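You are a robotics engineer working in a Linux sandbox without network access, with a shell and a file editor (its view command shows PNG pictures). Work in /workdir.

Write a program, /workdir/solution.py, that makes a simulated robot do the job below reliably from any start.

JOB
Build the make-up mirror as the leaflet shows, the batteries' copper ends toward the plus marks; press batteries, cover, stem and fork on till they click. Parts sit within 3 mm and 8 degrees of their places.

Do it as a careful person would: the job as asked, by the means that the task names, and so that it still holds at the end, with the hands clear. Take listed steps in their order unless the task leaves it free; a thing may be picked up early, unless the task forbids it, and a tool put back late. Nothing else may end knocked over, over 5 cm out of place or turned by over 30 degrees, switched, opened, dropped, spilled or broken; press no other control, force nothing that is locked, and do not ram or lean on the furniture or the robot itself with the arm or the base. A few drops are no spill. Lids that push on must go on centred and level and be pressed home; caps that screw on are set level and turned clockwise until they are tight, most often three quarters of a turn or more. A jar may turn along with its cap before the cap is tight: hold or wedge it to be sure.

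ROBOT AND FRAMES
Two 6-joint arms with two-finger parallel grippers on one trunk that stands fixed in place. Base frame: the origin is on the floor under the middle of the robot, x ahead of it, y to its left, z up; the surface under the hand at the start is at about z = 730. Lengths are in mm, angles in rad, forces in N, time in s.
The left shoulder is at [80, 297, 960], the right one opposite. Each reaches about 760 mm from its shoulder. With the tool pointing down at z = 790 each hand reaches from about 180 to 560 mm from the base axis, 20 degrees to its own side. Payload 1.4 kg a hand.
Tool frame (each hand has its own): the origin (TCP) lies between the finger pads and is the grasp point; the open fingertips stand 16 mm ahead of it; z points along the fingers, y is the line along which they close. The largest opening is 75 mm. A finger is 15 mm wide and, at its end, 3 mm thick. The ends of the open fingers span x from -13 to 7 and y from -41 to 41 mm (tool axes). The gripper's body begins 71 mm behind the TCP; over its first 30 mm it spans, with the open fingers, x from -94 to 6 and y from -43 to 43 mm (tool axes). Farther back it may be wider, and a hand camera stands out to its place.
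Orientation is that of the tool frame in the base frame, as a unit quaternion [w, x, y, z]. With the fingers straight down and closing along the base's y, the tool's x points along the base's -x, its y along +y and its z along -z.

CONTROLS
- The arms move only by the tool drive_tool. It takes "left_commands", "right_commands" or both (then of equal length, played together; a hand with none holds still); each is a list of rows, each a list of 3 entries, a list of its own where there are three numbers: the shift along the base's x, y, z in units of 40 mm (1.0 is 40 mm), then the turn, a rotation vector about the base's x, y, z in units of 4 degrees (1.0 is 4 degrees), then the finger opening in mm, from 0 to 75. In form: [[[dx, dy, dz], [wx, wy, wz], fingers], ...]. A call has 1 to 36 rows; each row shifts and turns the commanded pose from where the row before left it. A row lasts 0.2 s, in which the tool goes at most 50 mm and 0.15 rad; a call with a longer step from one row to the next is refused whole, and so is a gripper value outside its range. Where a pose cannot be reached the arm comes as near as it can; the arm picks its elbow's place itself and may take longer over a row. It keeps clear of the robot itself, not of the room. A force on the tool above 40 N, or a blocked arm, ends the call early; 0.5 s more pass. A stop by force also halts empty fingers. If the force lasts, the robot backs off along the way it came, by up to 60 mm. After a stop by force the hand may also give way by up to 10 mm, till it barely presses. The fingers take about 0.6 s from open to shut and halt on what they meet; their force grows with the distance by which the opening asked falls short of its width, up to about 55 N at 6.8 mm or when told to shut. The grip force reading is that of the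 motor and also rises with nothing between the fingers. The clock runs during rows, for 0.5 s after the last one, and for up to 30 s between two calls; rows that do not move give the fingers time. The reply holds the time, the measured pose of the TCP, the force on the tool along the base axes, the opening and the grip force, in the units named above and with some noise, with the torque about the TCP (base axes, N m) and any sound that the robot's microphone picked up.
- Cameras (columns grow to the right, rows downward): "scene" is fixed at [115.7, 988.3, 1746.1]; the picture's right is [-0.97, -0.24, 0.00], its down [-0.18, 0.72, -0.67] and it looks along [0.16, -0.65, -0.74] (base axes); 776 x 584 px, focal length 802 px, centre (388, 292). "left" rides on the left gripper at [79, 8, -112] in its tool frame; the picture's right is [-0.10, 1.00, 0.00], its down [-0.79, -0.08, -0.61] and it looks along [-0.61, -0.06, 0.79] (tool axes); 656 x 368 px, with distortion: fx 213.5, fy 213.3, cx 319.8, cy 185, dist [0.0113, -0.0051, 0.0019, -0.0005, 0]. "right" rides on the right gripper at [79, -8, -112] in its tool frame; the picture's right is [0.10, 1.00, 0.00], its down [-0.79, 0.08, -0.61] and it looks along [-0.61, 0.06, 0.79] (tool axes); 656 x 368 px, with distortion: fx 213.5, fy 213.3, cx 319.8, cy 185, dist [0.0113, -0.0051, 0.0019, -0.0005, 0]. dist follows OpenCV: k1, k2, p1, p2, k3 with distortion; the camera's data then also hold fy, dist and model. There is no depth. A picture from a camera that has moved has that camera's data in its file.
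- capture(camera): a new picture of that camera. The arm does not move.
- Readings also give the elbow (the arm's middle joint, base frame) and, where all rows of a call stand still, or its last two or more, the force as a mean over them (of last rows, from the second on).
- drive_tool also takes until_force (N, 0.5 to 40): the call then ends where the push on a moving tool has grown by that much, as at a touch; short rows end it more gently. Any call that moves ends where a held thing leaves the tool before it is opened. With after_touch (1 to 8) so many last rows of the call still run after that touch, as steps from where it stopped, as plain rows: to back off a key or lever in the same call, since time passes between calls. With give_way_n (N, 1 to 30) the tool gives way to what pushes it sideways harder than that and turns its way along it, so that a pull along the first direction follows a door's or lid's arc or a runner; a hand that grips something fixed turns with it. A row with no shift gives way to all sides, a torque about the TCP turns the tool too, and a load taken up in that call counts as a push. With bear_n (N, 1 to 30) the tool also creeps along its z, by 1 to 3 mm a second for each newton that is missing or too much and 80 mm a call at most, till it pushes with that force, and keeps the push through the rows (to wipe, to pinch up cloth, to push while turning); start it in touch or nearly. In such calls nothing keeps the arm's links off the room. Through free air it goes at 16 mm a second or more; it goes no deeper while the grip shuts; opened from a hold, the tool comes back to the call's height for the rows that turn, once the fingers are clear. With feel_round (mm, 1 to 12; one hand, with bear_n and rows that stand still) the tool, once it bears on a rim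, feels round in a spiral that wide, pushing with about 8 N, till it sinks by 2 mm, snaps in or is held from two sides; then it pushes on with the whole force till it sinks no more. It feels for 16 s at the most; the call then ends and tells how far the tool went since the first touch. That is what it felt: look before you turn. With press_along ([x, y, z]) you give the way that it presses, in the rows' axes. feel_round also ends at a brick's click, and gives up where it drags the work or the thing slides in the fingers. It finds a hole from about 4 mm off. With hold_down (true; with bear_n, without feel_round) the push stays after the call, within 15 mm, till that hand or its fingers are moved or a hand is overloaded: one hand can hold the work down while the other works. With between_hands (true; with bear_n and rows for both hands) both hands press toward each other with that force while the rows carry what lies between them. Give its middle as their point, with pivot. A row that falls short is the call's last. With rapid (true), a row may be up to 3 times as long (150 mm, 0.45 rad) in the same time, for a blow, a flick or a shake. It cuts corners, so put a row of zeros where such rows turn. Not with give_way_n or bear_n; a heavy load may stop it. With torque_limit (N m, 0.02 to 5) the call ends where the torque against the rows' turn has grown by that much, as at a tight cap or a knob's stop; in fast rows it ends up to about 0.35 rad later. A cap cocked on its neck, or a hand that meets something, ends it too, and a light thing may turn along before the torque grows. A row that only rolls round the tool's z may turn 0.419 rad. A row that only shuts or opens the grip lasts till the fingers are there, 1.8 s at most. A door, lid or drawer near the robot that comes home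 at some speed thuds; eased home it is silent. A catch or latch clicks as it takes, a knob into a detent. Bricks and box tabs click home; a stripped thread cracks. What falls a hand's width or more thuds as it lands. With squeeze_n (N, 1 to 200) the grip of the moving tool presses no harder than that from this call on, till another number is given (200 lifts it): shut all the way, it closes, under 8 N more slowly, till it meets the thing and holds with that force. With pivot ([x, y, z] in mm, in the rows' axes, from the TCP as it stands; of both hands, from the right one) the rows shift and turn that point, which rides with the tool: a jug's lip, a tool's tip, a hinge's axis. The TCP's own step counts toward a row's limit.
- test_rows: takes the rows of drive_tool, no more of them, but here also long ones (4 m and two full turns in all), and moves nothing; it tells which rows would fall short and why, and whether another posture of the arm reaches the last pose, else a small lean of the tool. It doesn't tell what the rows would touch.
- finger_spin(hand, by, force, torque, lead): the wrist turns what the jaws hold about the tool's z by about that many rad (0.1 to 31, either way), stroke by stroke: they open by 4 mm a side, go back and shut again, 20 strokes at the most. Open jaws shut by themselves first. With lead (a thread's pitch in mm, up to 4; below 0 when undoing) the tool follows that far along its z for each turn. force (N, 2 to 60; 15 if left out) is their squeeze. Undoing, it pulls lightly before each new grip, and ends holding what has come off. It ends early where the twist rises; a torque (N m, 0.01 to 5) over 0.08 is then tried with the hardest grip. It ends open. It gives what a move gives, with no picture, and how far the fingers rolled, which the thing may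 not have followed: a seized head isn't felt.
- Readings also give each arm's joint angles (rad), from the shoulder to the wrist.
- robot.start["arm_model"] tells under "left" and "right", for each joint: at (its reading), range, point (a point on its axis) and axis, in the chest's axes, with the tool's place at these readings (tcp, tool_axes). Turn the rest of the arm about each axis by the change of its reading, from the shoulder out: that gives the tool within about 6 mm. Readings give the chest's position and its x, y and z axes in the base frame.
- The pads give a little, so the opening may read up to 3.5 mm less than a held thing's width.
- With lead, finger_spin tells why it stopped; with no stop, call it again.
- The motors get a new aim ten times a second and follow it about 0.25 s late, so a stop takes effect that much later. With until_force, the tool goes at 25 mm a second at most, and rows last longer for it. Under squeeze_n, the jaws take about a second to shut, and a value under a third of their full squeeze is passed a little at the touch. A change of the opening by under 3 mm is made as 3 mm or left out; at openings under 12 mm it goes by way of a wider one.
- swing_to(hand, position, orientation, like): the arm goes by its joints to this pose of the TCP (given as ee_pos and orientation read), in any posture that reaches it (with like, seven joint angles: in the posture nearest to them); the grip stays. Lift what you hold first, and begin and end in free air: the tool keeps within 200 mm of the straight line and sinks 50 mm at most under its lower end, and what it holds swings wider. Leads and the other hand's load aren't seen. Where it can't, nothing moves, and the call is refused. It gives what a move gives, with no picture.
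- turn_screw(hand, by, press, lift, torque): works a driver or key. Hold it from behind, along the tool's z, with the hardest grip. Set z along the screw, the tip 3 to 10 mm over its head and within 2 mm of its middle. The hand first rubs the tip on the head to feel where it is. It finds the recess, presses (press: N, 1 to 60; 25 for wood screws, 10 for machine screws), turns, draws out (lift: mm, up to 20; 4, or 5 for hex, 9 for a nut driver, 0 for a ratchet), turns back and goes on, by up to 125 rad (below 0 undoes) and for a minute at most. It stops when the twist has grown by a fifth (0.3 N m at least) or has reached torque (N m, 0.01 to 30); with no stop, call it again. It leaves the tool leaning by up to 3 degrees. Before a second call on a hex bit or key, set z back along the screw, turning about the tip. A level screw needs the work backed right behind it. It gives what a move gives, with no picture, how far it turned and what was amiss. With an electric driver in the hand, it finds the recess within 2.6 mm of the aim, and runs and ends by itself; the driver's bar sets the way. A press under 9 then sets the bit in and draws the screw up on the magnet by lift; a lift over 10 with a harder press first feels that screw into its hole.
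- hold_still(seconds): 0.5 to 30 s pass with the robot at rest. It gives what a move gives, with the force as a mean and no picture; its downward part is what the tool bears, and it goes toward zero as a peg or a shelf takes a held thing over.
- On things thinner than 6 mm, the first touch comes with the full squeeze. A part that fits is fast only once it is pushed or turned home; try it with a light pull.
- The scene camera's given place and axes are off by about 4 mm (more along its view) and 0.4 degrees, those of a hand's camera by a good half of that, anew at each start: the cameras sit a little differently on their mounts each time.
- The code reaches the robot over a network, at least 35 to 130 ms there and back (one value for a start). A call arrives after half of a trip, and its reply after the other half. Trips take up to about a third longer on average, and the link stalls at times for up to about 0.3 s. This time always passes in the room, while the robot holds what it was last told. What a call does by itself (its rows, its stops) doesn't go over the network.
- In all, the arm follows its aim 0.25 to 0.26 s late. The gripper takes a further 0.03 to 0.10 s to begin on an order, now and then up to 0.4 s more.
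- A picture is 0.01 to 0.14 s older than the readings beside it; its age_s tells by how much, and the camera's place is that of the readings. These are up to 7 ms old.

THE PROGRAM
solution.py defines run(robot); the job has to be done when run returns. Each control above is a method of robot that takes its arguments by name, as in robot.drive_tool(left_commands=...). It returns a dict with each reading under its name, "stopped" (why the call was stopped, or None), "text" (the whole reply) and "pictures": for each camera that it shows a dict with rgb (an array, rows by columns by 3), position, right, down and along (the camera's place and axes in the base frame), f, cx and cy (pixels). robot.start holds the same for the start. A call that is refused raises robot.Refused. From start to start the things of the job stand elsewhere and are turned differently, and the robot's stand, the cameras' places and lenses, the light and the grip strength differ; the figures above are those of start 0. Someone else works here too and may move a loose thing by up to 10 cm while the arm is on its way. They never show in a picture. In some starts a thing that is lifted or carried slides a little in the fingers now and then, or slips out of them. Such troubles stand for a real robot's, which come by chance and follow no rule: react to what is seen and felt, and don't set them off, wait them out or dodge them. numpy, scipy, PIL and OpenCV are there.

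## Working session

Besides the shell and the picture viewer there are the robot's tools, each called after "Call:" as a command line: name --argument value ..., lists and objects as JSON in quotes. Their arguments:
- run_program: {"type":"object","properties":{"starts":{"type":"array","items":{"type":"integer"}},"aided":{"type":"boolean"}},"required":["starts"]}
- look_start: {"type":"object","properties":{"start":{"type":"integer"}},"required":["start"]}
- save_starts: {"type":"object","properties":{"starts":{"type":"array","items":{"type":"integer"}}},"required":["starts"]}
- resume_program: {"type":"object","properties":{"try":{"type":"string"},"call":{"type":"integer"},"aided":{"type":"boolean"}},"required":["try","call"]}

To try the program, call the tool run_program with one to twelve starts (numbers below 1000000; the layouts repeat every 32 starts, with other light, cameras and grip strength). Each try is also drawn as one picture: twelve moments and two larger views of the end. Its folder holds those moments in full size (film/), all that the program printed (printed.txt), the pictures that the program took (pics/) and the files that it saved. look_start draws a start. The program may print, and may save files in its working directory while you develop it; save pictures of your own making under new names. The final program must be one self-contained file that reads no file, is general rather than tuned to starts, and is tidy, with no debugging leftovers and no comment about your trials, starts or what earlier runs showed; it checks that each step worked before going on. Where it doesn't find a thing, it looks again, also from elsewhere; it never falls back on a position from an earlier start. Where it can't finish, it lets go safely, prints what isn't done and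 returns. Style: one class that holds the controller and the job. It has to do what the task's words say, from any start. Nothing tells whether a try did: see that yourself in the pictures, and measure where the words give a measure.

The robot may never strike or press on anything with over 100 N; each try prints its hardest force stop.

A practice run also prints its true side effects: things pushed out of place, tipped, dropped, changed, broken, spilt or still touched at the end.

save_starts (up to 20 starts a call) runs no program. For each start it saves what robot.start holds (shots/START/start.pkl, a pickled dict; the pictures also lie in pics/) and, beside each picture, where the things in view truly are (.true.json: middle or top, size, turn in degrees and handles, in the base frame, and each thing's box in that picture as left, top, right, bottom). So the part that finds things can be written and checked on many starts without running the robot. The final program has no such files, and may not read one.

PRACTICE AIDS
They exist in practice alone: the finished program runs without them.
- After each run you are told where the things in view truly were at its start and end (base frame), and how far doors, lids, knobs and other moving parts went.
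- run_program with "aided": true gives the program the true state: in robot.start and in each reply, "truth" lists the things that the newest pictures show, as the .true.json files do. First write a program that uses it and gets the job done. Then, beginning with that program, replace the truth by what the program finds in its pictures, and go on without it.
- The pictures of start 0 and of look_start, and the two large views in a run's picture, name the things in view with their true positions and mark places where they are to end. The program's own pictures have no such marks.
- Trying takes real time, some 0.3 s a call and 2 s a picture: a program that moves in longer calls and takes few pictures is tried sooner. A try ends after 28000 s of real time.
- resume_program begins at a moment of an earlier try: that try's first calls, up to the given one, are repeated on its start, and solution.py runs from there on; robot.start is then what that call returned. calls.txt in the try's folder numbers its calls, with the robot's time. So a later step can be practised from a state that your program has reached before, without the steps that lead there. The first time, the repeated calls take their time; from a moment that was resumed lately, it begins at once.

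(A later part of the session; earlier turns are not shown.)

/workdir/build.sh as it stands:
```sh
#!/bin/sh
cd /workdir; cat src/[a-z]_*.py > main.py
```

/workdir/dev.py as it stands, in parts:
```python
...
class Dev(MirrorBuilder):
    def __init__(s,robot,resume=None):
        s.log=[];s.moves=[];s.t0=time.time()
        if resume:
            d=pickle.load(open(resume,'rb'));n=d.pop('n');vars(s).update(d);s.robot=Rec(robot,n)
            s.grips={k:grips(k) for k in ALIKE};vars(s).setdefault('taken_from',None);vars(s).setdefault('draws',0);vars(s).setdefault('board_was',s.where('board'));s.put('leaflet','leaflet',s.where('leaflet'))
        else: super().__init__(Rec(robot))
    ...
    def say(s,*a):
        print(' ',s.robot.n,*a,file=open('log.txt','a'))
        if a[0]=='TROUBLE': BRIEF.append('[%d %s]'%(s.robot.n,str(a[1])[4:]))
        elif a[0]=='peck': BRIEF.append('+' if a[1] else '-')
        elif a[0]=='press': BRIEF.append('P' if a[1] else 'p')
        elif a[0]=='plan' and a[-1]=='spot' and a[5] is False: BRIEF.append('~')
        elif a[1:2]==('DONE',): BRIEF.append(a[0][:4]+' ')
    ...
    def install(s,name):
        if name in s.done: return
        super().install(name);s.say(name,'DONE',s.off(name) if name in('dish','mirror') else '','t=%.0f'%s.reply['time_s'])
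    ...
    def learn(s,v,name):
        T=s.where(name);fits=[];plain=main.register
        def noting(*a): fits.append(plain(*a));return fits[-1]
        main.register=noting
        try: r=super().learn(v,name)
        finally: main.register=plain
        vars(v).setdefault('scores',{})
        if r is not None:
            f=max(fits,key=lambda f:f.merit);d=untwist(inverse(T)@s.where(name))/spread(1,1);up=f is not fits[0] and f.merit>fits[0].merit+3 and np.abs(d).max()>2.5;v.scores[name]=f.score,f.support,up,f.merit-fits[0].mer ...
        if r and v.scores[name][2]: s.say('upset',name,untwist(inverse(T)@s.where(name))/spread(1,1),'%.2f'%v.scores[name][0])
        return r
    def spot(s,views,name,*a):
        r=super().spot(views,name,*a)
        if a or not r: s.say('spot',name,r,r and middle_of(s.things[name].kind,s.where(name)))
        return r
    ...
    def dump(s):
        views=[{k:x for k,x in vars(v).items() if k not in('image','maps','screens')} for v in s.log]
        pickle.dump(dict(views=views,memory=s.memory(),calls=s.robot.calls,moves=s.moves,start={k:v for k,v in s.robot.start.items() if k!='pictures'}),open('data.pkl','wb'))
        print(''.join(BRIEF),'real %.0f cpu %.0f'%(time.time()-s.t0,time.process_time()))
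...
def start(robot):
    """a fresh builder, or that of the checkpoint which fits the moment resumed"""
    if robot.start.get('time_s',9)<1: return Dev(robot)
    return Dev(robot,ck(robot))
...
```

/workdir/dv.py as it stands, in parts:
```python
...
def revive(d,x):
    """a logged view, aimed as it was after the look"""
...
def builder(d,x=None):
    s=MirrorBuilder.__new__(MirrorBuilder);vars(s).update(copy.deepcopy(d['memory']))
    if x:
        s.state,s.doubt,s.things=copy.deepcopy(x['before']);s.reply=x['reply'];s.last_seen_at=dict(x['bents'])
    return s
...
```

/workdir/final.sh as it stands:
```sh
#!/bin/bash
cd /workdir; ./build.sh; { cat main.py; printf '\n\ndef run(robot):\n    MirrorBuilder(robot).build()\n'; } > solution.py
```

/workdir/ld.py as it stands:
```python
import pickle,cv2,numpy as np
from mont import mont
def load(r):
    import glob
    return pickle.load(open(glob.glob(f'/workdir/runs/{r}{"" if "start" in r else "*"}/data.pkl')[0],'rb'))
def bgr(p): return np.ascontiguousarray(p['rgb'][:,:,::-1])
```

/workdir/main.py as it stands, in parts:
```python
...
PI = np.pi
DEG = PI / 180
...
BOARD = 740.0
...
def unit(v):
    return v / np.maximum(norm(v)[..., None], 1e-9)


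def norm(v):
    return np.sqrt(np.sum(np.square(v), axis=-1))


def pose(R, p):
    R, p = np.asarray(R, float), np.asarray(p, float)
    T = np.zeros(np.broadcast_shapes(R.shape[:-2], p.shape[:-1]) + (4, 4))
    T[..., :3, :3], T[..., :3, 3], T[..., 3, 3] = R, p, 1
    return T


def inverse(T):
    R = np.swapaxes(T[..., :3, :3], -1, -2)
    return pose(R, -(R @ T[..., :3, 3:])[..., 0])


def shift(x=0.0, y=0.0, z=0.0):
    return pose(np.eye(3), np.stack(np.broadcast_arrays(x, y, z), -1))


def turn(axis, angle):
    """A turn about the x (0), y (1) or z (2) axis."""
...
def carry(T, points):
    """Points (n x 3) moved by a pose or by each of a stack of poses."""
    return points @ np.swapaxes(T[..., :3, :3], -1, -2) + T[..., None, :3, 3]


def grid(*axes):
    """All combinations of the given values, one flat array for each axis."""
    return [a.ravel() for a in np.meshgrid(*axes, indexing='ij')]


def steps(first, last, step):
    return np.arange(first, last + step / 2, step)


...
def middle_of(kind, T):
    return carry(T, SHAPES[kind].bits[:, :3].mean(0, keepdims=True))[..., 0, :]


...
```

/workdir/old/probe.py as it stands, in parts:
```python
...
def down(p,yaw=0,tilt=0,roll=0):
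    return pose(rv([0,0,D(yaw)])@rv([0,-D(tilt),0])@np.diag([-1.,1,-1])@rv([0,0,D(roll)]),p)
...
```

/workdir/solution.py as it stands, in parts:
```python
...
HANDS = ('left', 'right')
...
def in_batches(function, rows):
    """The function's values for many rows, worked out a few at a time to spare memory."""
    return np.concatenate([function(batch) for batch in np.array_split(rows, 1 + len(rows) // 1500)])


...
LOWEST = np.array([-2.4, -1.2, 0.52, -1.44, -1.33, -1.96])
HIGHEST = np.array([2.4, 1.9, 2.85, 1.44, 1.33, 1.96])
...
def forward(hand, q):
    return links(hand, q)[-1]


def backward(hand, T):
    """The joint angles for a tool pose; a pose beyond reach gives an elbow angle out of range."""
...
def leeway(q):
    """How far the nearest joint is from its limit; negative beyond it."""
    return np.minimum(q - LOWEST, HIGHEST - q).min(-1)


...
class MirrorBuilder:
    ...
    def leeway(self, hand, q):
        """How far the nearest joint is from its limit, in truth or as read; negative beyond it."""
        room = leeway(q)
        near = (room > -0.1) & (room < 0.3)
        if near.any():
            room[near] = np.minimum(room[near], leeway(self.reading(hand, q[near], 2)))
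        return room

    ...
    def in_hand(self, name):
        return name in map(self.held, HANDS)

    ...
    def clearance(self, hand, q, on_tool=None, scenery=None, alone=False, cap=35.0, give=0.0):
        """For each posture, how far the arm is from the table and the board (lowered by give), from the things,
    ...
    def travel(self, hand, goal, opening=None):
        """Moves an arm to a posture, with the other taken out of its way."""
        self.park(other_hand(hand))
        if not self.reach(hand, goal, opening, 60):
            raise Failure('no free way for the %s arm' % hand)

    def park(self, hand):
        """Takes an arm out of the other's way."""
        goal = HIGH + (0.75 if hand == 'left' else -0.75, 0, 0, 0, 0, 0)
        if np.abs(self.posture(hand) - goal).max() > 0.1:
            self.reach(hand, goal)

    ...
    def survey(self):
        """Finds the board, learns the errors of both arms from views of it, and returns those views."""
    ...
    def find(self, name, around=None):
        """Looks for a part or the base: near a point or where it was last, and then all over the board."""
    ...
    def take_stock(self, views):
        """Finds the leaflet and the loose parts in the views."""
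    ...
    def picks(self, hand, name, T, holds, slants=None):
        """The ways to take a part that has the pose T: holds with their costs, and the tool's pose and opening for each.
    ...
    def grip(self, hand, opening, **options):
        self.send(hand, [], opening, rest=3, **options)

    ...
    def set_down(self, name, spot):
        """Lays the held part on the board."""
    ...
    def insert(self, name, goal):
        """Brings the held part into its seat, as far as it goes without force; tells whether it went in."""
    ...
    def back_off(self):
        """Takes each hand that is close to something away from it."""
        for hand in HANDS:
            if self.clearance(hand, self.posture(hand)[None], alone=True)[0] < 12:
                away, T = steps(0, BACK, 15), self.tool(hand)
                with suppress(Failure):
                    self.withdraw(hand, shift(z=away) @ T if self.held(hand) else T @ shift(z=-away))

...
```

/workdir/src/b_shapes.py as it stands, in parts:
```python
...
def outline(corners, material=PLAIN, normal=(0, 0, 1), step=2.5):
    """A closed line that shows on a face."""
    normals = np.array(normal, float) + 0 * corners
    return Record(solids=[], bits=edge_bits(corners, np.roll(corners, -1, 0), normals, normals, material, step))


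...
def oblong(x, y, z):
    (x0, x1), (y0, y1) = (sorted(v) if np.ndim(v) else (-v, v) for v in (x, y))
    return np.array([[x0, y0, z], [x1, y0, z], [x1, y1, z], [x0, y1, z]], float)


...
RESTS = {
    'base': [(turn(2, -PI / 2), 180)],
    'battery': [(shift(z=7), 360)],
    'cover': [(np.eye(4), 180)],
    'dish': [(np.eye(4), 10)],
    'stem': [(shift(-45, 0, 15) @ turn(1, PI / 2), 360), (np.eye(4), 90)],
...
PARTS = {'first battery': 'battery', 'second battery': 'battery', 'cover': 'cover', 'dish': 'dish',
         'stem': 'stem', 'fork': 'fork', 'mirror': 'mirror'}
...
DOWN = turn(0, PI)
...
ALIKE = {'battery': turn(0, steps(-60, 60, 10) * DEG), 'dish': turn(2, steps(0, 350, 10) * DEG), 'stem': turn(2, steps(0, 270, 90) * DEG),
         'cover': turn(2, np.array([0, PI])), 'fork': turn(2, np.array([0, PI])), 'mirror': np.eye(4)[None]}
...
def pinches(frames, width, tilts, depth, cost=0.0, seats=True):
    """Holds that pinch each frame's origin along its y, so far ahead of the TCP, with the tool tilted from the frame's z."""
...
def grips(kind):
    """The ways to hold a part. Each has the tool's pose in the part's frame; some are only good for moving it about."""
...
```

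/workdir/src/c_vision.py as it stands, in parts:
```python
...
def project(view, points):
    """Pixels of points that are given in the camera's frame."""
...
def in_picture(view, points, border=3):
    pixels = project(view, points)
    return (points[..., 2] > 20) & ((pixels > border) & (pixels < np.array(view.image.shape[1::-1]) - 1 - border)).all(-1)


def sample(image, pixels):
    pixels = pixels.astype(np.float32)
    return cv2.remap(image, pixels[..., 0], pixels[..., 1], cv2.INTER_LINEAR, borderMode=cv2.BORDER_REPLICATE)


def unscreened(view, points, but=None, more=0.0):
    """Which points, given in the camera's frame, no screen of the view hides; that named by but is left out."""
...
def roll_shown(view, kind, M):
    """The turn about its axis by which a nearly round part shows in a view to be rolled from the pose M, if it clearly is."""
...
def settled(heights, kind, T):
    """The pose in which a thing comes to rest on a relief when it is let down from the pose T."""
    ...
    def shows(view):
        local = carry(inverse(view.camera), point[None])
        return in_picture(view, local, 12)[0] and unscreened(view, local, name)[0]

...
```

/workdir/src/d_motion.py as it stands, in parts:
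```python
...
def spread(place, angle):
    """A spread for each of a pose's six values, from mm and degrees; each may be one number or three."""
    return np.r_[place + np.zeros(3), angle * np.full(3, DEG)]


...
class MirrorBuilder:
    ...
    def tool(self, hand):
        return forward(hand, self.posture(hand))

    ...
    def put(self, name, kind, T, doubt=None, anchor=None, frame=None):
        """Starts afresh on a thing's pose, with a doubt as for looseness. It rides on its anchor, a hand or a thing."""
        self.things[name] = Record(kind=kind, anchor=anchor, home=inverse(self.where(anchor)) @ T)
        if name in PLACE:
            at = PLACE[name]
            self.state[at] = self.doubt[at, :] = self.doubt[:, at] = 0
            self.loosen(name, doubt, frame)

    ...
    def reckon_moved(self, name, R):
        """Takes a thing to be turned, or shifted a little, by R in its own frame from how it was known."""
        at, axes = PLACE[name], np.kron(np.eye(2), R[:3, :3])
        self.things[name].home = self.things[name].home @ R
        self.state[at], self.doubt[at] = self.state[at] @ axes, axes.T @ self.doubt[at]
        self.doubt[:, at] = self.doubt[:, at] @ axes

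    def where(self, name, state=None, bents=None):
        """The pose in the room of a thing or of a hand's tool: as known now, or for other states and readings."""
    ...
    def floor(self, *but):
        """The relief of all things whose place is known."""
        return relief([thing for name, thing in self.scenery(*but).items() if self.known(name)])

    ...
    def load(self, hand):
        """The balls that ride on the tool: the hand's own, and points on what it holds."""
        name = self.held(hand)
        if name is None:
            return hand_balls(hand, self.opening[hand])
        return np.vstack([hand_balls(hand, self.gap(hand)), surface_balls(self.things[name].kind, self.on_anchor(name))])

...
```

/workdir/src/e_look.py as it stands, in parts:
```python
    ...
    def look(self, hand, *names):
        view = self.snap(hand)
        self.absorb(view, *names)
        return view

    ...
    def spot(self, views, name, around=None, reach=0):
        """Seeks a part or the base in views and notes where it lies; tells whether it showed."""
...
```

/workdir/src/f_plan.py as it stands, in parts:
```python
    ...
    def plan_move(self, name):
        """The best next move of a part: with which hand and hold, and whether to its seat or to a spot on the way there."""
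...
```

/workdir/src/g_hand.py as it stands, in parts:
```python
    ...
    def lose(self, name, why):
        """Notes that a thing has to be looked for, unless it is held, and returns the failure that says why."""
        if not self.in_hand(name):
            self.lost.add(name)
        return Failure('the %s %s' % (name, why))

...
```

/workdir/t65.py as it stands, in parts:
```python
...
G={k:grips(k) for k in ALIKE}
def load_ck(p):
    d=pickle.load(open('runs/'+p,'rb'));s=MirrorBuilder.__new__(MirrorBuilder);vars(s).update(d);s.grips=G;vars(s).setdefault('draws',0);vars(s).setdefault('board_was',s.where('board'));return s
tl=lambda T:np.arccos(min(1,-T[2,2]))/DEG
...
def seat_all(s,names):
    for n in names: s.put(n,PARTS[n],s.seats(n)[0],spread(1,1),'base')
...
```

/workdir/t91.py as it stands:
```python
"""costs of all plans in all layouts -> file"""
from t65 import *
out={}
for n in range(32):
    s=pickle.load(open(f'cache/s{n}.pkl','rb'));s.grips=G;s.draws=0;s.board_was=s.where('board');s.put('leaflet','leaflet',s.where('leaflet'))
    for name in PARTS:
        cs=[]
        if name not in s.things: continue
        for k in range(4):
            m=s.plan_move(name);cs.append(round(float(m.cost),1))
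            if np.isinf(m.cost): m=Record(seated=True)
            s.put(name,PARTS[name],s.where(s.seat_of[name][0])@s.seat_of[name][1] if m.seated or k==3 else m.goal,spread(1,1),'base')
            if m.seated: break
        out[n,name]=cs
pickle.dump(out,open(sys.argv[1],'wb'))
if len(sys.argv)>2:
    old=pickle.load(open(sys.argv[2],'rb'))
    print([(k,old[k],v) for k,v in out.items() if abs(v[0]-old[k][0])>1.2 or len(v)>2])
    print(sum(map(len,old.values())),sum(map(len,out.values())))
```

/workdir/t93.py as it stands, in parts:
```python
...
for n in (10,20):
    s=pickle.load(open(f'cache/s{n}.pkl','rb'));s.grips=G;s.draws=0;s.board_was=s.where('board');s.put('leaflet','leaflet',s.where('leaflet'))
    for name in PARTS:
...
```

View /workdir/v/a.png

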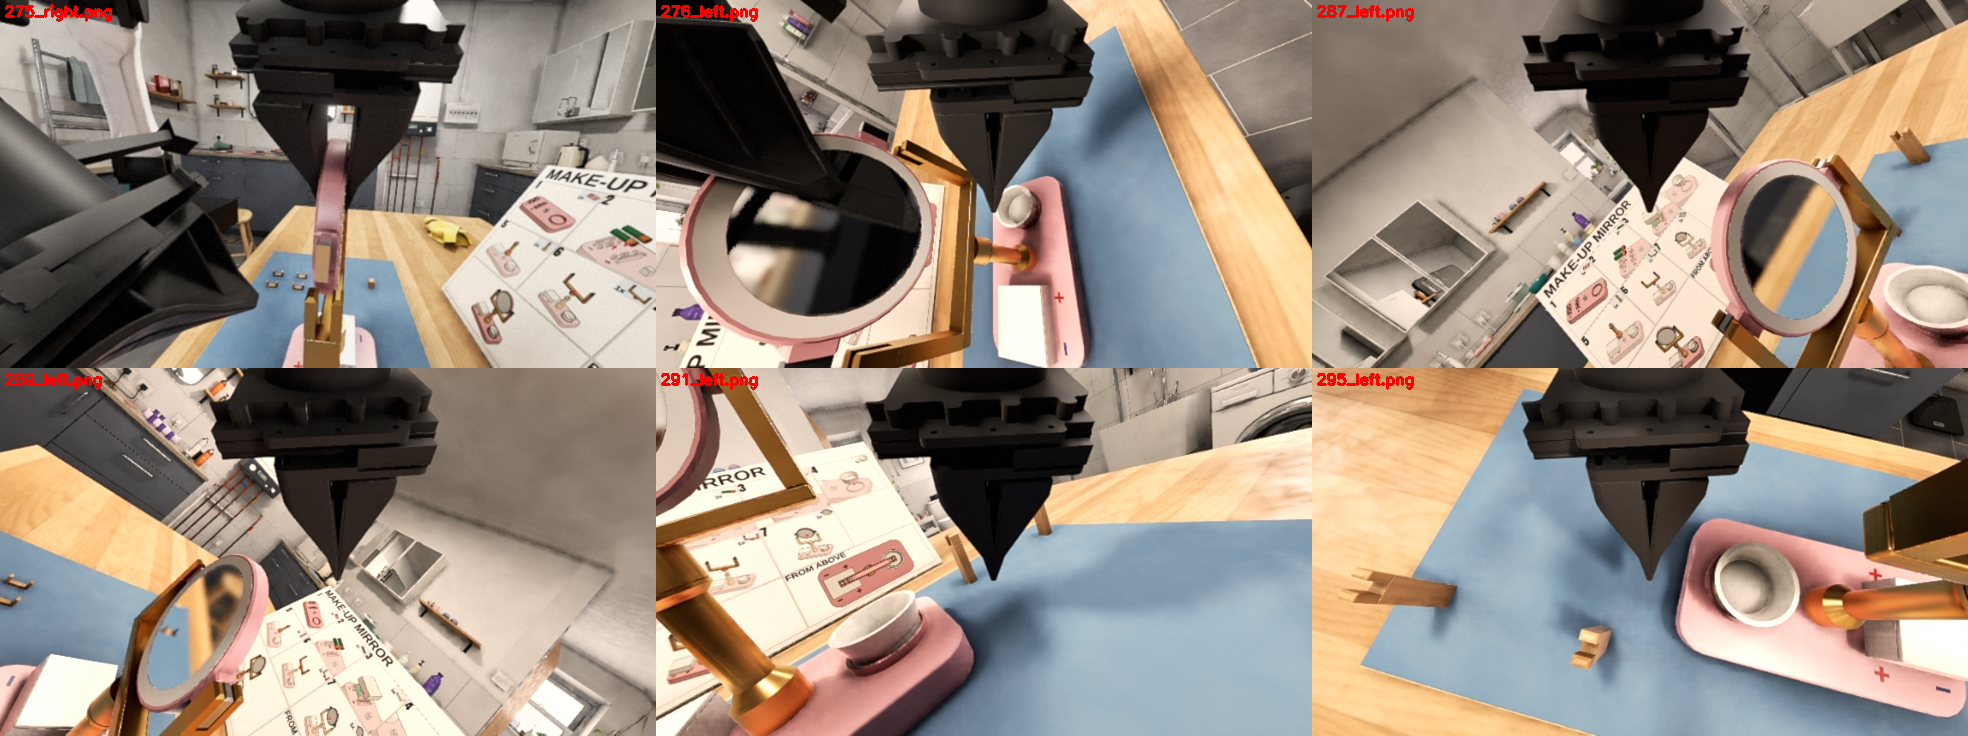

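```bash
cd /workdir && cp -r src old/src_076 && cat t108.py && ls runs/*/data.pkl | wc -l && ls runs/{051_start129,052_start134,053_start138,057_start160,057_start162,058_start174,058_start177,061_start184,062_start190,063_start197,069_start202,074_start227}/data.pkl; grep -E 'spot (cover|dish)' runs/*/log.txt | wc -l
./ed <<'EOF'
@@ src/b_shapes.py
<<<<
    'mirror': [(shift(z=7) @ turn(0, PI / 2), 180)],
}
====
    'mirror': [(shift(z=7) @ turn(0, PI / 2), 180)],
}

# After a fall, the cover and the dish may also stand on edge or lie upside down.
ON_EDGE = {'cover': [(shift(0, 12, 27.5) @ turn(0, PI / 2), 180), (shift(-12, 0, 33.5) @ turn(1, PI / 2), 180)],
           'dish': [(shift(-12, 0, 22.7) @ turn(1, 77.3 * DEG), 360)]}
UPSIDE_DOWN = shift(z=23.8) @ turn(0, PI)
>>>>
<<<<
    lean, way = grid(np.array([9, 18]) * DEG, steps(0, 315, 45) * DEG)
====
    narrow = kind == 'cover' and abs(T[2, 2]) < 0.5
    lean, way = grid(np.array([3, 6] if narrow else [9, 18]) * DEG, steps(0, 315, 45) * DEG)
>>>>
<<<<
                 for T, width, cost in ((np.eye(4), 55, 0), (quarter, 67, 2.0))]
====
                 for T, width, cost in ((np.eye(4), 55, 0), (quarter, 67, 2.0))]
        holds += [pinches(T @ shift(steps(-16, 16, 16), 0, 9) @ DOWN, width, steps(60, 300, 8), 8, cost, False)
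                  for T, width, cost in ((np.eye(4), 55, 1.5), (quarter, 67, 3.5))]
>>>>
<<<<
                 pinches(around @ shift(0, 26, 18) @ turn(0, -0.2) @ DOWN, 3, steps(-60, 60, 15), 10, 1.0, False)]
====
                 pinches(around @ shift(0, 26, 18) @ turn(0, -0.2) @ DOWN, 3, steps(-60, 60, 15), 10, 1.0, False),
                 pinches(shift(z=15) @ around[:12], 55, steps(-56, 56, 8), 10, 1.5, False)]
>>>>
@@ src/c_vision.py
<<<<
# ---------------------------------------------------------------- finding things
====
def looks_flipped(view, M):
    """Whether the cover shows in a view to be the other way round than in the pose M: its open side has a bright rim."""
    eye = inverse(M)[:3, 3] - (0, 0, 12)
    bits = outline(oblong(33.5, 27.5, 23.6 * (eye[2] > 0))).bits
    bits = bits[(np.abs(bits[:, :2]) < (26, 20)).any(1), None]
    points = carry(M, bits[..., :3] + steps(0, 7, 0.5)[:, None] * np.cross((0, 0, 1), bits[..., 3:6]))
    pixels = project(view, points)
    clear = (norm(pixels[:, 0] - pixels[:, -1]) > 4.5) & in_picture(view, points).all(1)
    clear &= unscreened(view, points[:, 3], 'cover') & unscreened(view, points[:, -1], 'cover')
    if clear.sum() < 20 or abs(unit(eye)[2]) < 0.35:
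        return False
    light = sample(view.image, pixels[clear]).mean(-1)
    rim = np.median(1 - light[:, 9:].mean(1) / light[:, :7].max(1))
    return rim > 0.08 if eye[2] > 0 else rim < 0.04


# ---------------------------------------------------------------- finding things
>>>>
<<<<
def seek(views, board, heights, name, kind, random, around=None, reach=0, known=(), count=4):
====
def seek(views, board, heights, name, kind, rests, random, around=None, reach=0, known=(), count=4):
>>>>
<<<<
    for rest, period in RESTS[kind]:
====
    for rest, period in rests:
>>>>
@@ src/d_motion.py
<<<<
        self.lost, self.done, self.adrift = set(), set(), set()
====
        self.lost, self.fallen, self.done, self.adrift = set(), set(), set(), set()
>>>>
@@ src/e_look.py
<<<<
            self.reckon_moved(name, roll_shown(view, kind, M[0] @ fit.pose))
====
            self.reckon_moved(name, roll_shown(view, kind, M[0] @ fit.pose))
        if name == 'cover' and name in self.fallen and anchor == 'board' and looks_flipped(view, M[0] @ fit.pose):
            self.reckon_moved(name, UPSIDE_DOWN)
>>>>
<<<<
        fits = [fit for heights in floors if views for fit in seek(views, board, heights, name, kind, self.random, around, reach, known)]
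====
        rests = RESTS[kind] + (ON_EDGE[kind] + [(UPSIDE_DOWN, 10)] * (kind == 'dish') if name in self.fallen else [])
        fits = [fit for heights in floors if views
                for fit in seek(views, board, heights, name, kind, rests, self.random, around, reach, known)]
>>>>
@@ src/f_plan.py
<<<<
    def spots(self, name, count=600):
        """Poses in which the part can be set down on the board, away from all else."""
        kind, draw = PARTS[name], self.random.uniform
        rests = np.array([rest for rest, _ in RESTS[kind]])[self.random.integers(len(RESTS[kind]), size=count)]
====
    def spots(self, name, rests, count=600):
        """Poses in which the part can be set down on the board in one of these ways, away from all else."""
        kind, draw = PARTS[name], self.random.uniform
        count *= 4 if name in self.fallen else 1
        rests = self.random.choice([rest for rest, _ in rests], count)
        if name in self.fallen:
            rests = rests @ self.random.choice(ALIKE[kind], count)
>>>>
<<<<
    def best_detour(self, name, starts):
====
    def best_detour(self, name, starts, rests):
>>>>
<<<<
self.grips[PARTS[name]], self.spots(name), {}
====
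self.grips[PARTS[name]], self.spots(name, rests), {}
>>>>
<<<<
                best = min(best, self.best_detour(name, starts), key=lambda m: m.cost)
            if best.cost < 6:
                break
        return best
====
                best = min(best, self.best_detour(name, starts, RESTS[kind]), key=lambda m: m.cost)
            if best.cost < 6:
                break
        if name in self.fallen and any(len(s.holds) for s in starts):
            for rests in (ON_EDGE[kind], [(UPSIDE_DOWN, 0)]):
                best = best if np.isfinite(best.cost) else self.best_detour(name, starts, rests)
        return best
>>>>
@@ src/g_hand.py
<<<<
            raise self.lose(name, 'slipped out of the fingers')
====
            self.fallen |= {name} & ON_EDGE.keys()
            raise self.lose(name, 'slipped out of the fingers')
>>>>
<<<<
        if not self.look(hand, name).shows[name]:
            self.lost.add(name)
====
        if not self.look(hand, name).shows[name] or name in self.fallen and abs(spot[2, 2]) < 0.7:
            self.lost.add(name)
>>>>
EOF
sed -i "s/vars(s).setdefault('taken_from',None);/vars(s).setdefault('taken_from',None);vars(s).setdefault('fallen',set());/" dev.py
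sed -i "s/s.grips=G;vars(s).setdefault('draws',0)/s.grips=G;vars(s).setdefault('fallen',set());vars(s).setdefault('draws',0)/" t65.py
sed -i "s/s.grips=G;s.draws=0;/s.grips=G;s.draws=0;s.fallen=set();/" t91.py
sed -i "s/vars(s).update(copy.deepcopy(d\['memory'\]))/vars(s).update(copy.deepcopy(d['memory']));vars(s).setdefault('fallen',set())/" dv.py
cat > t109.py <<'EOF'
"""chains of plans that right an upset cover or dish"""
from t65 import *
import time
name=sys.argv[1];rnd=np.random.default_rng(1);print(len(G[name]))
for n in range(int(sys.argv[2])):
    s=pickle.load(open(f'cache/s{n*5%32}.pkl','rb'));s.grips=G;s.draws=0;s.fallen={name};s.board_was=s.where('board');s.put('leaflet','leaflet',s.where('leaflet'))
    seat_all(s,list(PARTS)[:list(PARTS).index(name)])
    s.put(name,name,s.spots(name,[(UPSIDE_DOWN,0)])[n],spread(1,1),'board');o='%d %s'%(n*5%32,s.where(name)[:2,3].round());t=time.time()
    for k in range(5):
        m=s.plan_move(name)
        if np.isinf(m.cost): o+=' FAIL';break
        o+=' | %s w%d %d/%d(%.1f) to %d'%(m.hand[0].upper(),m.hold['width'],tl(m.tool),tl(m.goal@m.hold['pose']),m.cost,180-tl(m.goal))
        if m.seated: break
        s.hold=m.hold;s.put(name,name,s.tool(m.hand)@inverse(m.hold['pose']),spread(1,1),m.hand)
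        m=s.plan_move(name)
        if np.isinf(m.cost): o+=' HELDFAIL';break
        o+=',%d'%(180-tl(m.goal))
        T=m.goal if name=='cover' or abs(m.goal[2,2])>.7 else shift(*m.goal[:2,3],BOARD)
        s.put(name,name,settled(s.floor(name),name,T),spread(1,1),'board')
    print(o,'%.0fs'%(time.time()-t),flush=True)
EOF
export OMP_NUM_THREADS=1 OPENBLAS_NUM_THREADS=1; (timeout 200 python t109.py cover 10 > o1.txt 2>&1 &  timeout 200 python t109.py dish 10 > o2.txt 2>&1; wait); cat o1.txt o2.txt
```

```text
from t107 import *
rng=np.random.default_rng(0)
# corners picked by eye in the turned pictures: far left, far right, near right, near left on top; near right, near left below
for n,c in {128:[(298,219),(355,219),(373,252),(300,253),(371,282),(301,283)],130:[(294,200),(361,199),(383,231),(297,231),(382,264),(298,264)],107:[(302,209),(358,207),(373,257),(302,259),(372,279),(304,282)]}.items():
    f=glob.glob('runs/076_start1007/pics/%03d_*.png'%n)[0];p=json.load(open(f[:-4]+'.json'));p=p['camera'] if isinstance(p.get('camera'),dict) else p;p['rgb']=cv2.imread(f)[...,::-1]
    v=make_view(p,np.eye(4));uv=np.array([655,367])-np.array(c,float)
    P=np.array([(33.5,27.5,23.6),(33.5,-27.5,23.6),(-33.5,-27.5,23.6),(-33.5,27.5,23.6),(-33.5,-27.5,0),(-33.5,27.5,0)])
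    _,r,t=cv2.solvePnP(P,uv,np.array([[213.5,0,319.3],[0,213.3,184.5],[0,0,1]]),np.array(p['dist']),flags=cv2.SOLVEPNP_SQPNP);M=twist(np.r_[t.ravel(),r.ravel()])
    fit=register([(v,'cover',SHAPES['cover'],M,np.eye(4))],spread(2,2),rng);print(n,fit.score,(inverse(M@fit.pose))[:3,3],border(v,M@fit.pose))
223
runs/051_start129/data.pkl
runs/052_start134/data.pkl
runs/053_start138/data.pkl
runs/057_start160/data.pkl
runs/057_start162/data.pkl
runs/058_start174/data.pkl
runs/058_start177/data.pkl
runs/061_start184/data.pkl
runs/062_start190/data.pkl
runs/063_start197/data.pkl
runs/069_start202/data.pkl
runs/074_start227/data.pkl
25
424
0 [320. -28.] | R w55 24/60(7.0) to 95,92 | L w55 41/48(1.3) to 0 8s
/workdir/t65.py:6: RuntimeWarning: invalid value encountered in arccos
  tl=lambda T:np.arccos(min(1,-T[2,2]))/DEG
Traceback (most recent call last):
  File "/workdir/t109.py", line 12, in <module>
    o+=' | %s w%d %d/%d(%.1f) to %d'%(m.hand[0].upper(),m.hold['width'],tl(m.tool),tl(m.goal@m.hold['pose']),m.cost,180-tl(m.goal))
       ~~~~~~~~~~~~~~~~~~~~~~~~~~~~~^~~~~~~~~~~~~~~~~~~~~~~~~~~~~~~~~~~~~~~~~~~~~~~~~~~~~~~~~~~~~~~~~~~~~~~~~~~~~~~~~~~~~~~~~~~~~~~
ValueError: cannot convert float NaN to integer
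1104
0 [320. -28.] | R w55 32/62(7.5) to 85,94 | R w57 10/10(0.3) to 0 16s
/workdir/t65.py:6: RuntimeWarning: invalid value encountered in arccos
  tl=lambda T:np.arccos(min(1,-T[2,2]))/DEG
Traceback (most recent call last):
  File "/workdir/t109.py", line 12, in <module>
    o+=' | %s w%d %d/%d(%.1f) to %d'%(m.hand[0].upper(),m.hold['width'],tl(m.tool),tl(m.goal@m.hold['pose']),m.cost,180-tl(m.goal))
       ~~~~~~~~~~~~~~~~~~~~~~~~~~~~~^~~~~~~~~~~~~~~~~~~~~~~~~~~~~~~~~~~~~~~~~~~~~~~~~~~~~~~~~~~~~~~~~~~~~~~~~~~~~~~~~~~~~~~~~~~~~~~
ValueError: cannot convert float NaN to integer
```

```bash
cd /workdir && sed -i 's/np.arccos(min(1,-T\[2,2\]))/np.arccos(np.clip(-T[2,2],-1,1))/' t65.py dev.py; export OMP_NUM_THREADS=1 OPENBLAS_NUM_THREADS=1; (timeout 150 python t109.py cover 16 > o1.txt 2>&1 &  timeout 150 python t109.py dish 10 > o2.txt 2>&1; wait); cat o1.txt o2.txt
```

```text
424
0 [320. -28.] | R w55 24/60(7.0) to 95,92 | L w55 41/48(1.3) to 0 7s
5 [380.  80.] | L w55 48/41(7.0) to 89,89 | L w55 42/47(3.0) to 0 7s
10 [ 330. -197.] | R w55 48/42(6.0) to 89,89 | L w55 58/32(1.6) to 0 6s
15 [342. -49.] | R w55 25/60(8.4) to 95,92 | L w55 49/40(1.4) to 0 7s
20 [ 472. -129.] | R w55 40/50(5.9) to 89,89 | L w55 58/32(1.7) to 0 5s
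25 [ 423. -177.] | R w55 40/50(6.1) to 89,92 | L w55 57/32(1.5) to 0 7s
30 [417. 317.] | L w55 40/49(6.2) to 89,89 | L w55 42/47(1.4) to 0 7s
3 [ 385. -173.] | R w55 48/42(6.1) to 89,89 | R w55 42/48(2.7) to 0 7s
8 [ 461. -165.] | R w55 40/50(5.7) to 89,89 | L w55 58/32(1.4) to 0 7s
13 [344. -78.] | R w55 28/65(8.6) to 89,89 | L w55 42/48(1.3) to 0 7s
18 [389.  72.] | L w55 48/42(6.5) to 89,89 | R w55 58/32(2.0) to 0 6s
23 [298.  67.] | L w55 31/58(7.0) to 89,92 | R w55 41/48(2.8) to 0 9s
28 [486. 214.] | L w55 48/42(5.9) to 89,89 | L w55 42/48(1.4) to 0 7s
1 [335. -26.] | L w55 48/42(6.7) to 89,89 | L w55 50/40(2.4) to 0 7s
6 [ 374. -274.] | R w55 24/63(6.5) to 92,89 | L w55 50/40(1.7) to 0 7s
11 [269.  87.] | L w55 32/55(7.4) to 92,89 | R w55 50/40(2.4) to 0 7s
1104
0 [320. -28.] | R w55 32/62(7.5) to 85,94 | R w57 10/10(0.3) to 0 15s
5 [ 404. -317.] | R w55 56/46(8.7) to 77,85 | R w57 10/9(0.3) to 0 12s
10 [365.  58.] | R w55 47/45(8.2) to 86,93 | R w57 0/0(0.3) to 0 15s
15 [414. 353.] | L w55 39/54(7.2) to 85,86 | L w57 10/10(0.3) to 0 14s
20 [446.  30.] | L w55 40/53(7.5) to 86,86 | R w57 30/30(1.0) to 0 9s
25 [ 386. -200.] | R w55 40/53(7.3) to 86,77 | R w57 10/10(0.5) to 0 14s
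30 [403. 260.] | L w55 32/52(8.1) to 95,94 | L w57 10/9(0.3) to 0 14s
3 [278.  93.] | R w55 48/45(7.0) to 86,95 | R w57 10/10(0.3) to 0 16s
8 [347. -74.] | R w55 32/62(7.0) to 86,86 | R w57 10/10(0.4) to 0 15s
13 [340.  65.] | R w55 48/45(7.3) to 86,86 | R w57 10/10(0.4) to 0 17s
```

```bash
cd /workdir && cat > t110.py <<'EOF'
"""old finds of cover and dish, redone as if they had fallen"""
from dv import *
import re,sys
R=sorted(glob.glob('runs/0[4567]*/log.txt'))
jobs=[(f.split('/')[1],int(m[1]),m[2]) for f in R for m in re.finditer(r'(\d+) spot (cover|dish) True',open(f).read())]
for run,call,name in jobs:
    try: d=load(run)
    except Exception: continue
    xs=[x for x in d['views'] if x['call']<=call][-3:];nx=[x for x in d['views'] if x['call']>call]
    if not nx: continue
    s=builder(d,xs[-1]);was=builder(d,nx[0]).where(name);s.state=nx[0]['before'][0].copy();s.lost={name};s.fallen={name};views=[revive(d,x) for x in xs]
    fits=[];plain=seek
    import main
    def noting(*a): r=plain(*a);fits.extend(r);return r
    main.seek=noting
    s.spot(views,name,middle_of(name,s.where(name)),135);main.seek=plain
    by={}
    for f in fits: k=int(np.round(np.arccos(np.clip(f.pose[2,2],-1,1))/DEG/90));by[k]=max(by.get(k,0),round(f.merit,2))
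    print(run,call,name,(middle_of(name,s.where(name))-middle_of(name,was)).round(),'%.2f %.2f'%(was[2,2],s.where(name)[2,2]),[float(by.get(k,0)) for k in range(3)],flush=True)
EOF
export OMP_NUM_THREADS=1 OPENBLAS_NUM_THREADS=1; ls -t cache/*.pkl | head -5; (timeout 400 python t110.py > o1.txt 2>&1 & timeout 500 python t91.py cache/plans_077.pkl $(ls -t cache/p*.pkl | head -1) > o2.txt 2>&1; wait); cat o1.txt o2.txt
```

```text
cache/p1.pkl
cache/p0.pkl
cache/body.pkl
cache/k_030_start57.pkl
cache/k_030_start44.pkl
042_start122 108 cover [-0.  0.  0.] 1.00 1.00 [0.91, 0.46, 0.0]
042_start122 160 dish [ 0. -0. -0.] 1.00 1.00 [0.76, 0.48, 0.45]
050_start218 113 cover [-0.  0. -0.] 1.00 1.00 [0.74, 0.36, 0.0]
051_start129 137 dish [-0. -0. -0.] 1.00 1.00 [0.96, 0.55, 0.57]
052_start134 155 cover [-0.  0. -0.] 1.00 1.00 [0.94, 0.41, 0.0]
053_start138 117 cover [ 0. -0.  0.] 1.00 1.00 [0.96, 0.46, 0.0]
057_start160 100 cover [-0. -0.  0.] 0.98 0.98 [1.02, 0.49, 0.0]
057_start162 105 cover [0. 0. 0.] 1.00 1.00 [0.98, 0.39, 0.0]
058_start174 117 cover [ 0. -0.  0.] 1.00 1.00 [0.94, 0.5, 0.0]
058_start177 128 dish [ 0. -0.  0.] 1.00 1.00 [0.85, 0.49, 0.42]
061_start184 167 dish [ 0.  0. -0.] 1.00 1.00 [0.83, 0.48, 0.5]
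062_start190 91 cover [-0. -0. -0.] 1.00 1.00 [0.99, 0.72, 0.0]
062_start190 108 cover [ 0. -0. -0.] 1.00 1.00 [0.92, 0.52, 0.0]
063_start197 133 cover [ 0. -0. -0.] 1.00 1.00 [0.97, 0.48, 0.0]
063_start197 152 cover [ 0. -0.  0.] 1.00 1.00 [0.95, 0.45, 0.0]
063_start198 206 dish [-0. -0.  0.] 0.97 0.97 [0.89, 0.54, 0.46]
069_start202 127 cover [0. 0. 0.] 1.00 1.00 [0.95, 0.73, 0.0]
073_start222 128 dish [-0.  0.  0.] 1.00 1.00 [0.83, 0.5, 0.44]
073_start224 92 cover [ 0. -0.  0.] 1.00 1.00 [0.87, 0.43, 0.0]
074_start227 145 dish [-0. -0. -0.] 0.88 0.88 [0.86, 0.48, 0.55]
[]
267 267
```

```bash
cd /workdir && cat > s_flip.py <<'EOF'
import sys; sys.path.insert(0,'/workdir')
import dev
from dev import *
dev.LIMIT=1700
def upset(s,name,lean):
    """takes a part, turns it over and lets it fall"""
    for _ in range(5):
        try:
            if name in s.lost: s.find(name)
            g=s.grips[name];g=g[g['seats']&(g['pose'][:,2,2]>-0.7)&(g['width']<60)]
            best=None
            for h in HANDS:
                p=s.picks(h,name,s.where(name),g)
                spots=np.vstack([s.spots(name,[(shift(z=30)@turn(0,PI)@turn(1,a*DEG)@turn(2,b),0) for a in(-lean,lean) for b in (steps(0,6,.3) if name=='dish' else (0,))],3000)])
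                for k in np.argsort(p.holds['cost'])[:12]:
                    for z in (40,70,100,130,160):
                        q=backward(h,shift(z=z)@spots@p.holds['pose'][k]);q=q[s.leeway(h,q)>0.02]
                        if len(q):
                            q=q[s.clearance(h,q,alone=True)>20]
                        if len(q):
                            c=z+10*p.holds['cost'][k]
                            if best is None or c<best[0]: best=c,z,q,Record(hand=h,hold=p.holds[k],tool=p.tools[k],opening=p.openings[k])
                            break
            if best is None: lean+=15;continue
            _,z,q,m=best;s.take(name,m)
            if not s.in_hand(name): continue
            s.travel(m.hand,q[0]);s.grip(m.hand,75);s.park(m.hand);s.grip(m.hand,0)
            s.put(name,name,shift(*forward(m.hand,q[0])[:2,3],BOARD),spread(9,9),'board');s.lost.add(name);s.fallen.add(name);s.say('DROPPED',name,z,lean);return
        except Failure as e: s.say('TROUBLE',e);s.back_off()
def run(robot):
    s=start(robot)
    try:
        if 'board' not in s.things: s.take_stock(s.survey())
        for name in ('cover','dish'):
            if name not in s.fallen: upset(s,name,25)
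            s.install(name)
    except Exception: print('CRASH',repr(sys.exc_info()[1]),[(f.name,f.lineno) for f in traceback.extract_tb(sys.exc_info()[2])][-5:])
    s.dump()
EOF
python - <<'EOF'
s=open('dev.py').read()
s=s.replace("s.say('spot',name,r,r and middle_of(s.things[name].kind,s.where(name)))","s.say('spot',name,r,r and middle_of(s.things[name].kind,s.where(name)),r and 'up %.2f'%s.where(name)[2,2])")
s=s.replace("        vars(v).setdefault('scores',{})\n","        vars(v).setdefault('scores',{})\n        if name=='cover' and T[:3,2]@s.where(name)[:3,2]<0: s.say('FLIP','up %.2f'%s.where(name)[2,2])\n")
open('dev.py','w').write(s)
EOF
cat > t111.py <<'EOF'
from t65 import *
import s_flip
for n in (0,7):
  for name in('cover','dish'):
    s=pickle.load(open(f'cache/s{n}.pkl','rb'));s.grips=G;s.draws=0;s.fallen=set();s.board_was=s.where('board');s.put('leaflet','leaflet',s.where('leaflet'))
    def take(name,m):
        f=sys._getframe(1).f_locals;print(n,name,f['z'],f['lean'],len(f['q']));raise KeyError
    s.take=take
    try: s_flip.upset(s,name,25)
    except KeyError: pass
EOF
export OMP_NUM_THREADS=1 OPENBLAS_NUM_THREADS=1; time python t111.py; cp s_flip.py solution.py
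```

```text
0 cover 130 55 4
0 dish 70 55 2
7 dish 100 55 1
real	0m8.430s
user	0m8.338s
sys	0m0.080s
```

```bash
cd /workdir && sed -i 's/for z in (40,70,100,130,160):/for z in range(40,400,40):/; s/np.argsort(p.holds\[.cost.\])\[:12\]/np.argsort(p.holds["cost"])[:40]/' s_flip.py && export OMP_NUM_THREADS=1 OPENBLAS_NUM_THREADS=1; time python t111.py; cp s_flip.py solution.py
```

```text
0 cover 120 55 2
0 dish 80 55 1
7 dish 360 40 1
real	0m7.670s
user	0m7.640s
sys	0m0.028s
```

```bash
cd /workdir && python - <<'EOF'
s=open('s_flip.py').read()
a=s.index("            g=s.grips[name]");b=s.index("            if best is None: lean")
s=s[:a]+"""            g=s.grips[name];g=g[(g['pose'][:,2,2]>-0.95)&(g['pose'][:,2,2]<0)&(g['width']<60)]
            best=None;free=s.spots(name,RESTS[name],3000)[:,:2,3]
            for h in HANDS:
                p=s.picks(h,name,s.where(name),g)
                Q=s.random.uniform(LOWEST+.06,HIGHEST-.06,(400000,6));F=forward(h,Q);L=carry(inverse(s.where('board')),F[:,:3,3])
                ok=(np.abs(L-(0,0,190))<(270,100,140)).all(1);Q,F=Q[ok],F[ok];ok=in_batches(lambda q:s.clearance(h,q,alone=True),Q)>25;Q,F=Q[ok],F[ok]
                for k in np.argsort(p.holds['cost'])[:150]:
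                    P=F@inverse(p.holds['pose'][k]);i=np.flatnonzero(P[:,2,2]<-np.cos(lean*DEG))
                    i=i[norm(P[i,None,:2,3]-free).min(1)<10];i=i[np.argsort(P[i,2,3])]
                    if len(i):
                        z=P[i[0],2,3]-BOARD;c=z+10*p.holds['cost'][k]
                        if best is None or c<best[0]: best=c,z,Q[i],Record(hand=h,hold=p.holds[k],tool=p.tools[k],opening=p.openings[k])
"""+s[b:]
open('s_flip.py','w').write(s)
EOF
export OMP_NUM_THREADS=1 OPENBLAS_NUM_THREADS=1; /usr/bin/time -f %MkB python t111.py || time python t111.py; cp s_flip.py solution.py
```

```text
0 cover 328.7770784325096 55 1
0 dish 340.0920357504258 25 1
7 cover 214.8067681414625 55 10
7 dish 283.573562035931 40 2bash: /usr/bin/time: No such file or directory

real	0m25.979s
user	0m23.260s
sys	0m2.706s
```

```bash
cd /workdir && python - <<'EOF'
s=open('s_flip.py').read()
a=s.index("def run(robot)")
s=s[:a]+'''def turn_over(s,name):
    for rests in (ON_EDGE[name],[(UPSIDE_DOWN,0)]):
        for _ in range(5):
            try:
                if name in s.lost: s.find(name)
                m=s.best_detour(name,[s.picks(h,name,s.where(name),s.grips[name]) for h in HANDS],rests);s.take(name,m)
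                if s.in_hand(name): s.set_down(name,m.goal);break
            except Failure as e: s.say('TROUBLE',e);s.back_off()
    s.say('TURNED',s.where(name)[2,2]);s.reckon_moved(name,UPSIDE_DOWN);s.lost.add(name)
def run(robot):
    s=start(robot)
    try:
        if 'board' not in s.things: s.take_stock(s.survey())
        if int(robot.start['left_ee_pos'][0]*10)%2 and 0 or ORDER==0: pass
        for k in range(2):
            upset(s,'dish',25);s.find('dish')
            if s.where('dish')[2,2]<0.5: break
        try: s.install('dish')
        except Failure as e: print(e)
        s.fallen.add('cover');turn_over(s,'cover');s.install('cover')
    except Exception: print('CRASH',repr(sys.exc_info()[1]),[(f.name,f.lineno) for f in traceback.extract_tb(sys.exc_info()[2])][-5:])
    s.dump()
'''
s=s.replace("        if int(robot.start['left_ee_pos'][0]*10)%2 and 0 or ORDER==0: pass\n","")
s=s.replace("Q=s.random.uniform(LOWEST+.06,HIGHEST-.06,(400000,6));F=forward(h,Q);","Q=s.random.uniform(LOWEST+.06,HIGHEST-.06,(300000,6))*(.45,1,1,1,1,1);F=in_batches(lambda q:forward(h,q),Q);")
open('s_flip.py','w').write(s)
EOF
export OMP_NUM_THREADS=1 OPENBLAS_NUM_THREADS=1; time python t111.py; cp s_flip.py solution.py
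```

```text
0 cover 238.14596948857093 55 7
0 dish 319.85548626663035 25 1
7 cover 183.54286857140312 55 16
7 dish 208.70136393512917 40 4
real	0m24.596s
user	0m24.267s
sys	0m0.324s
```

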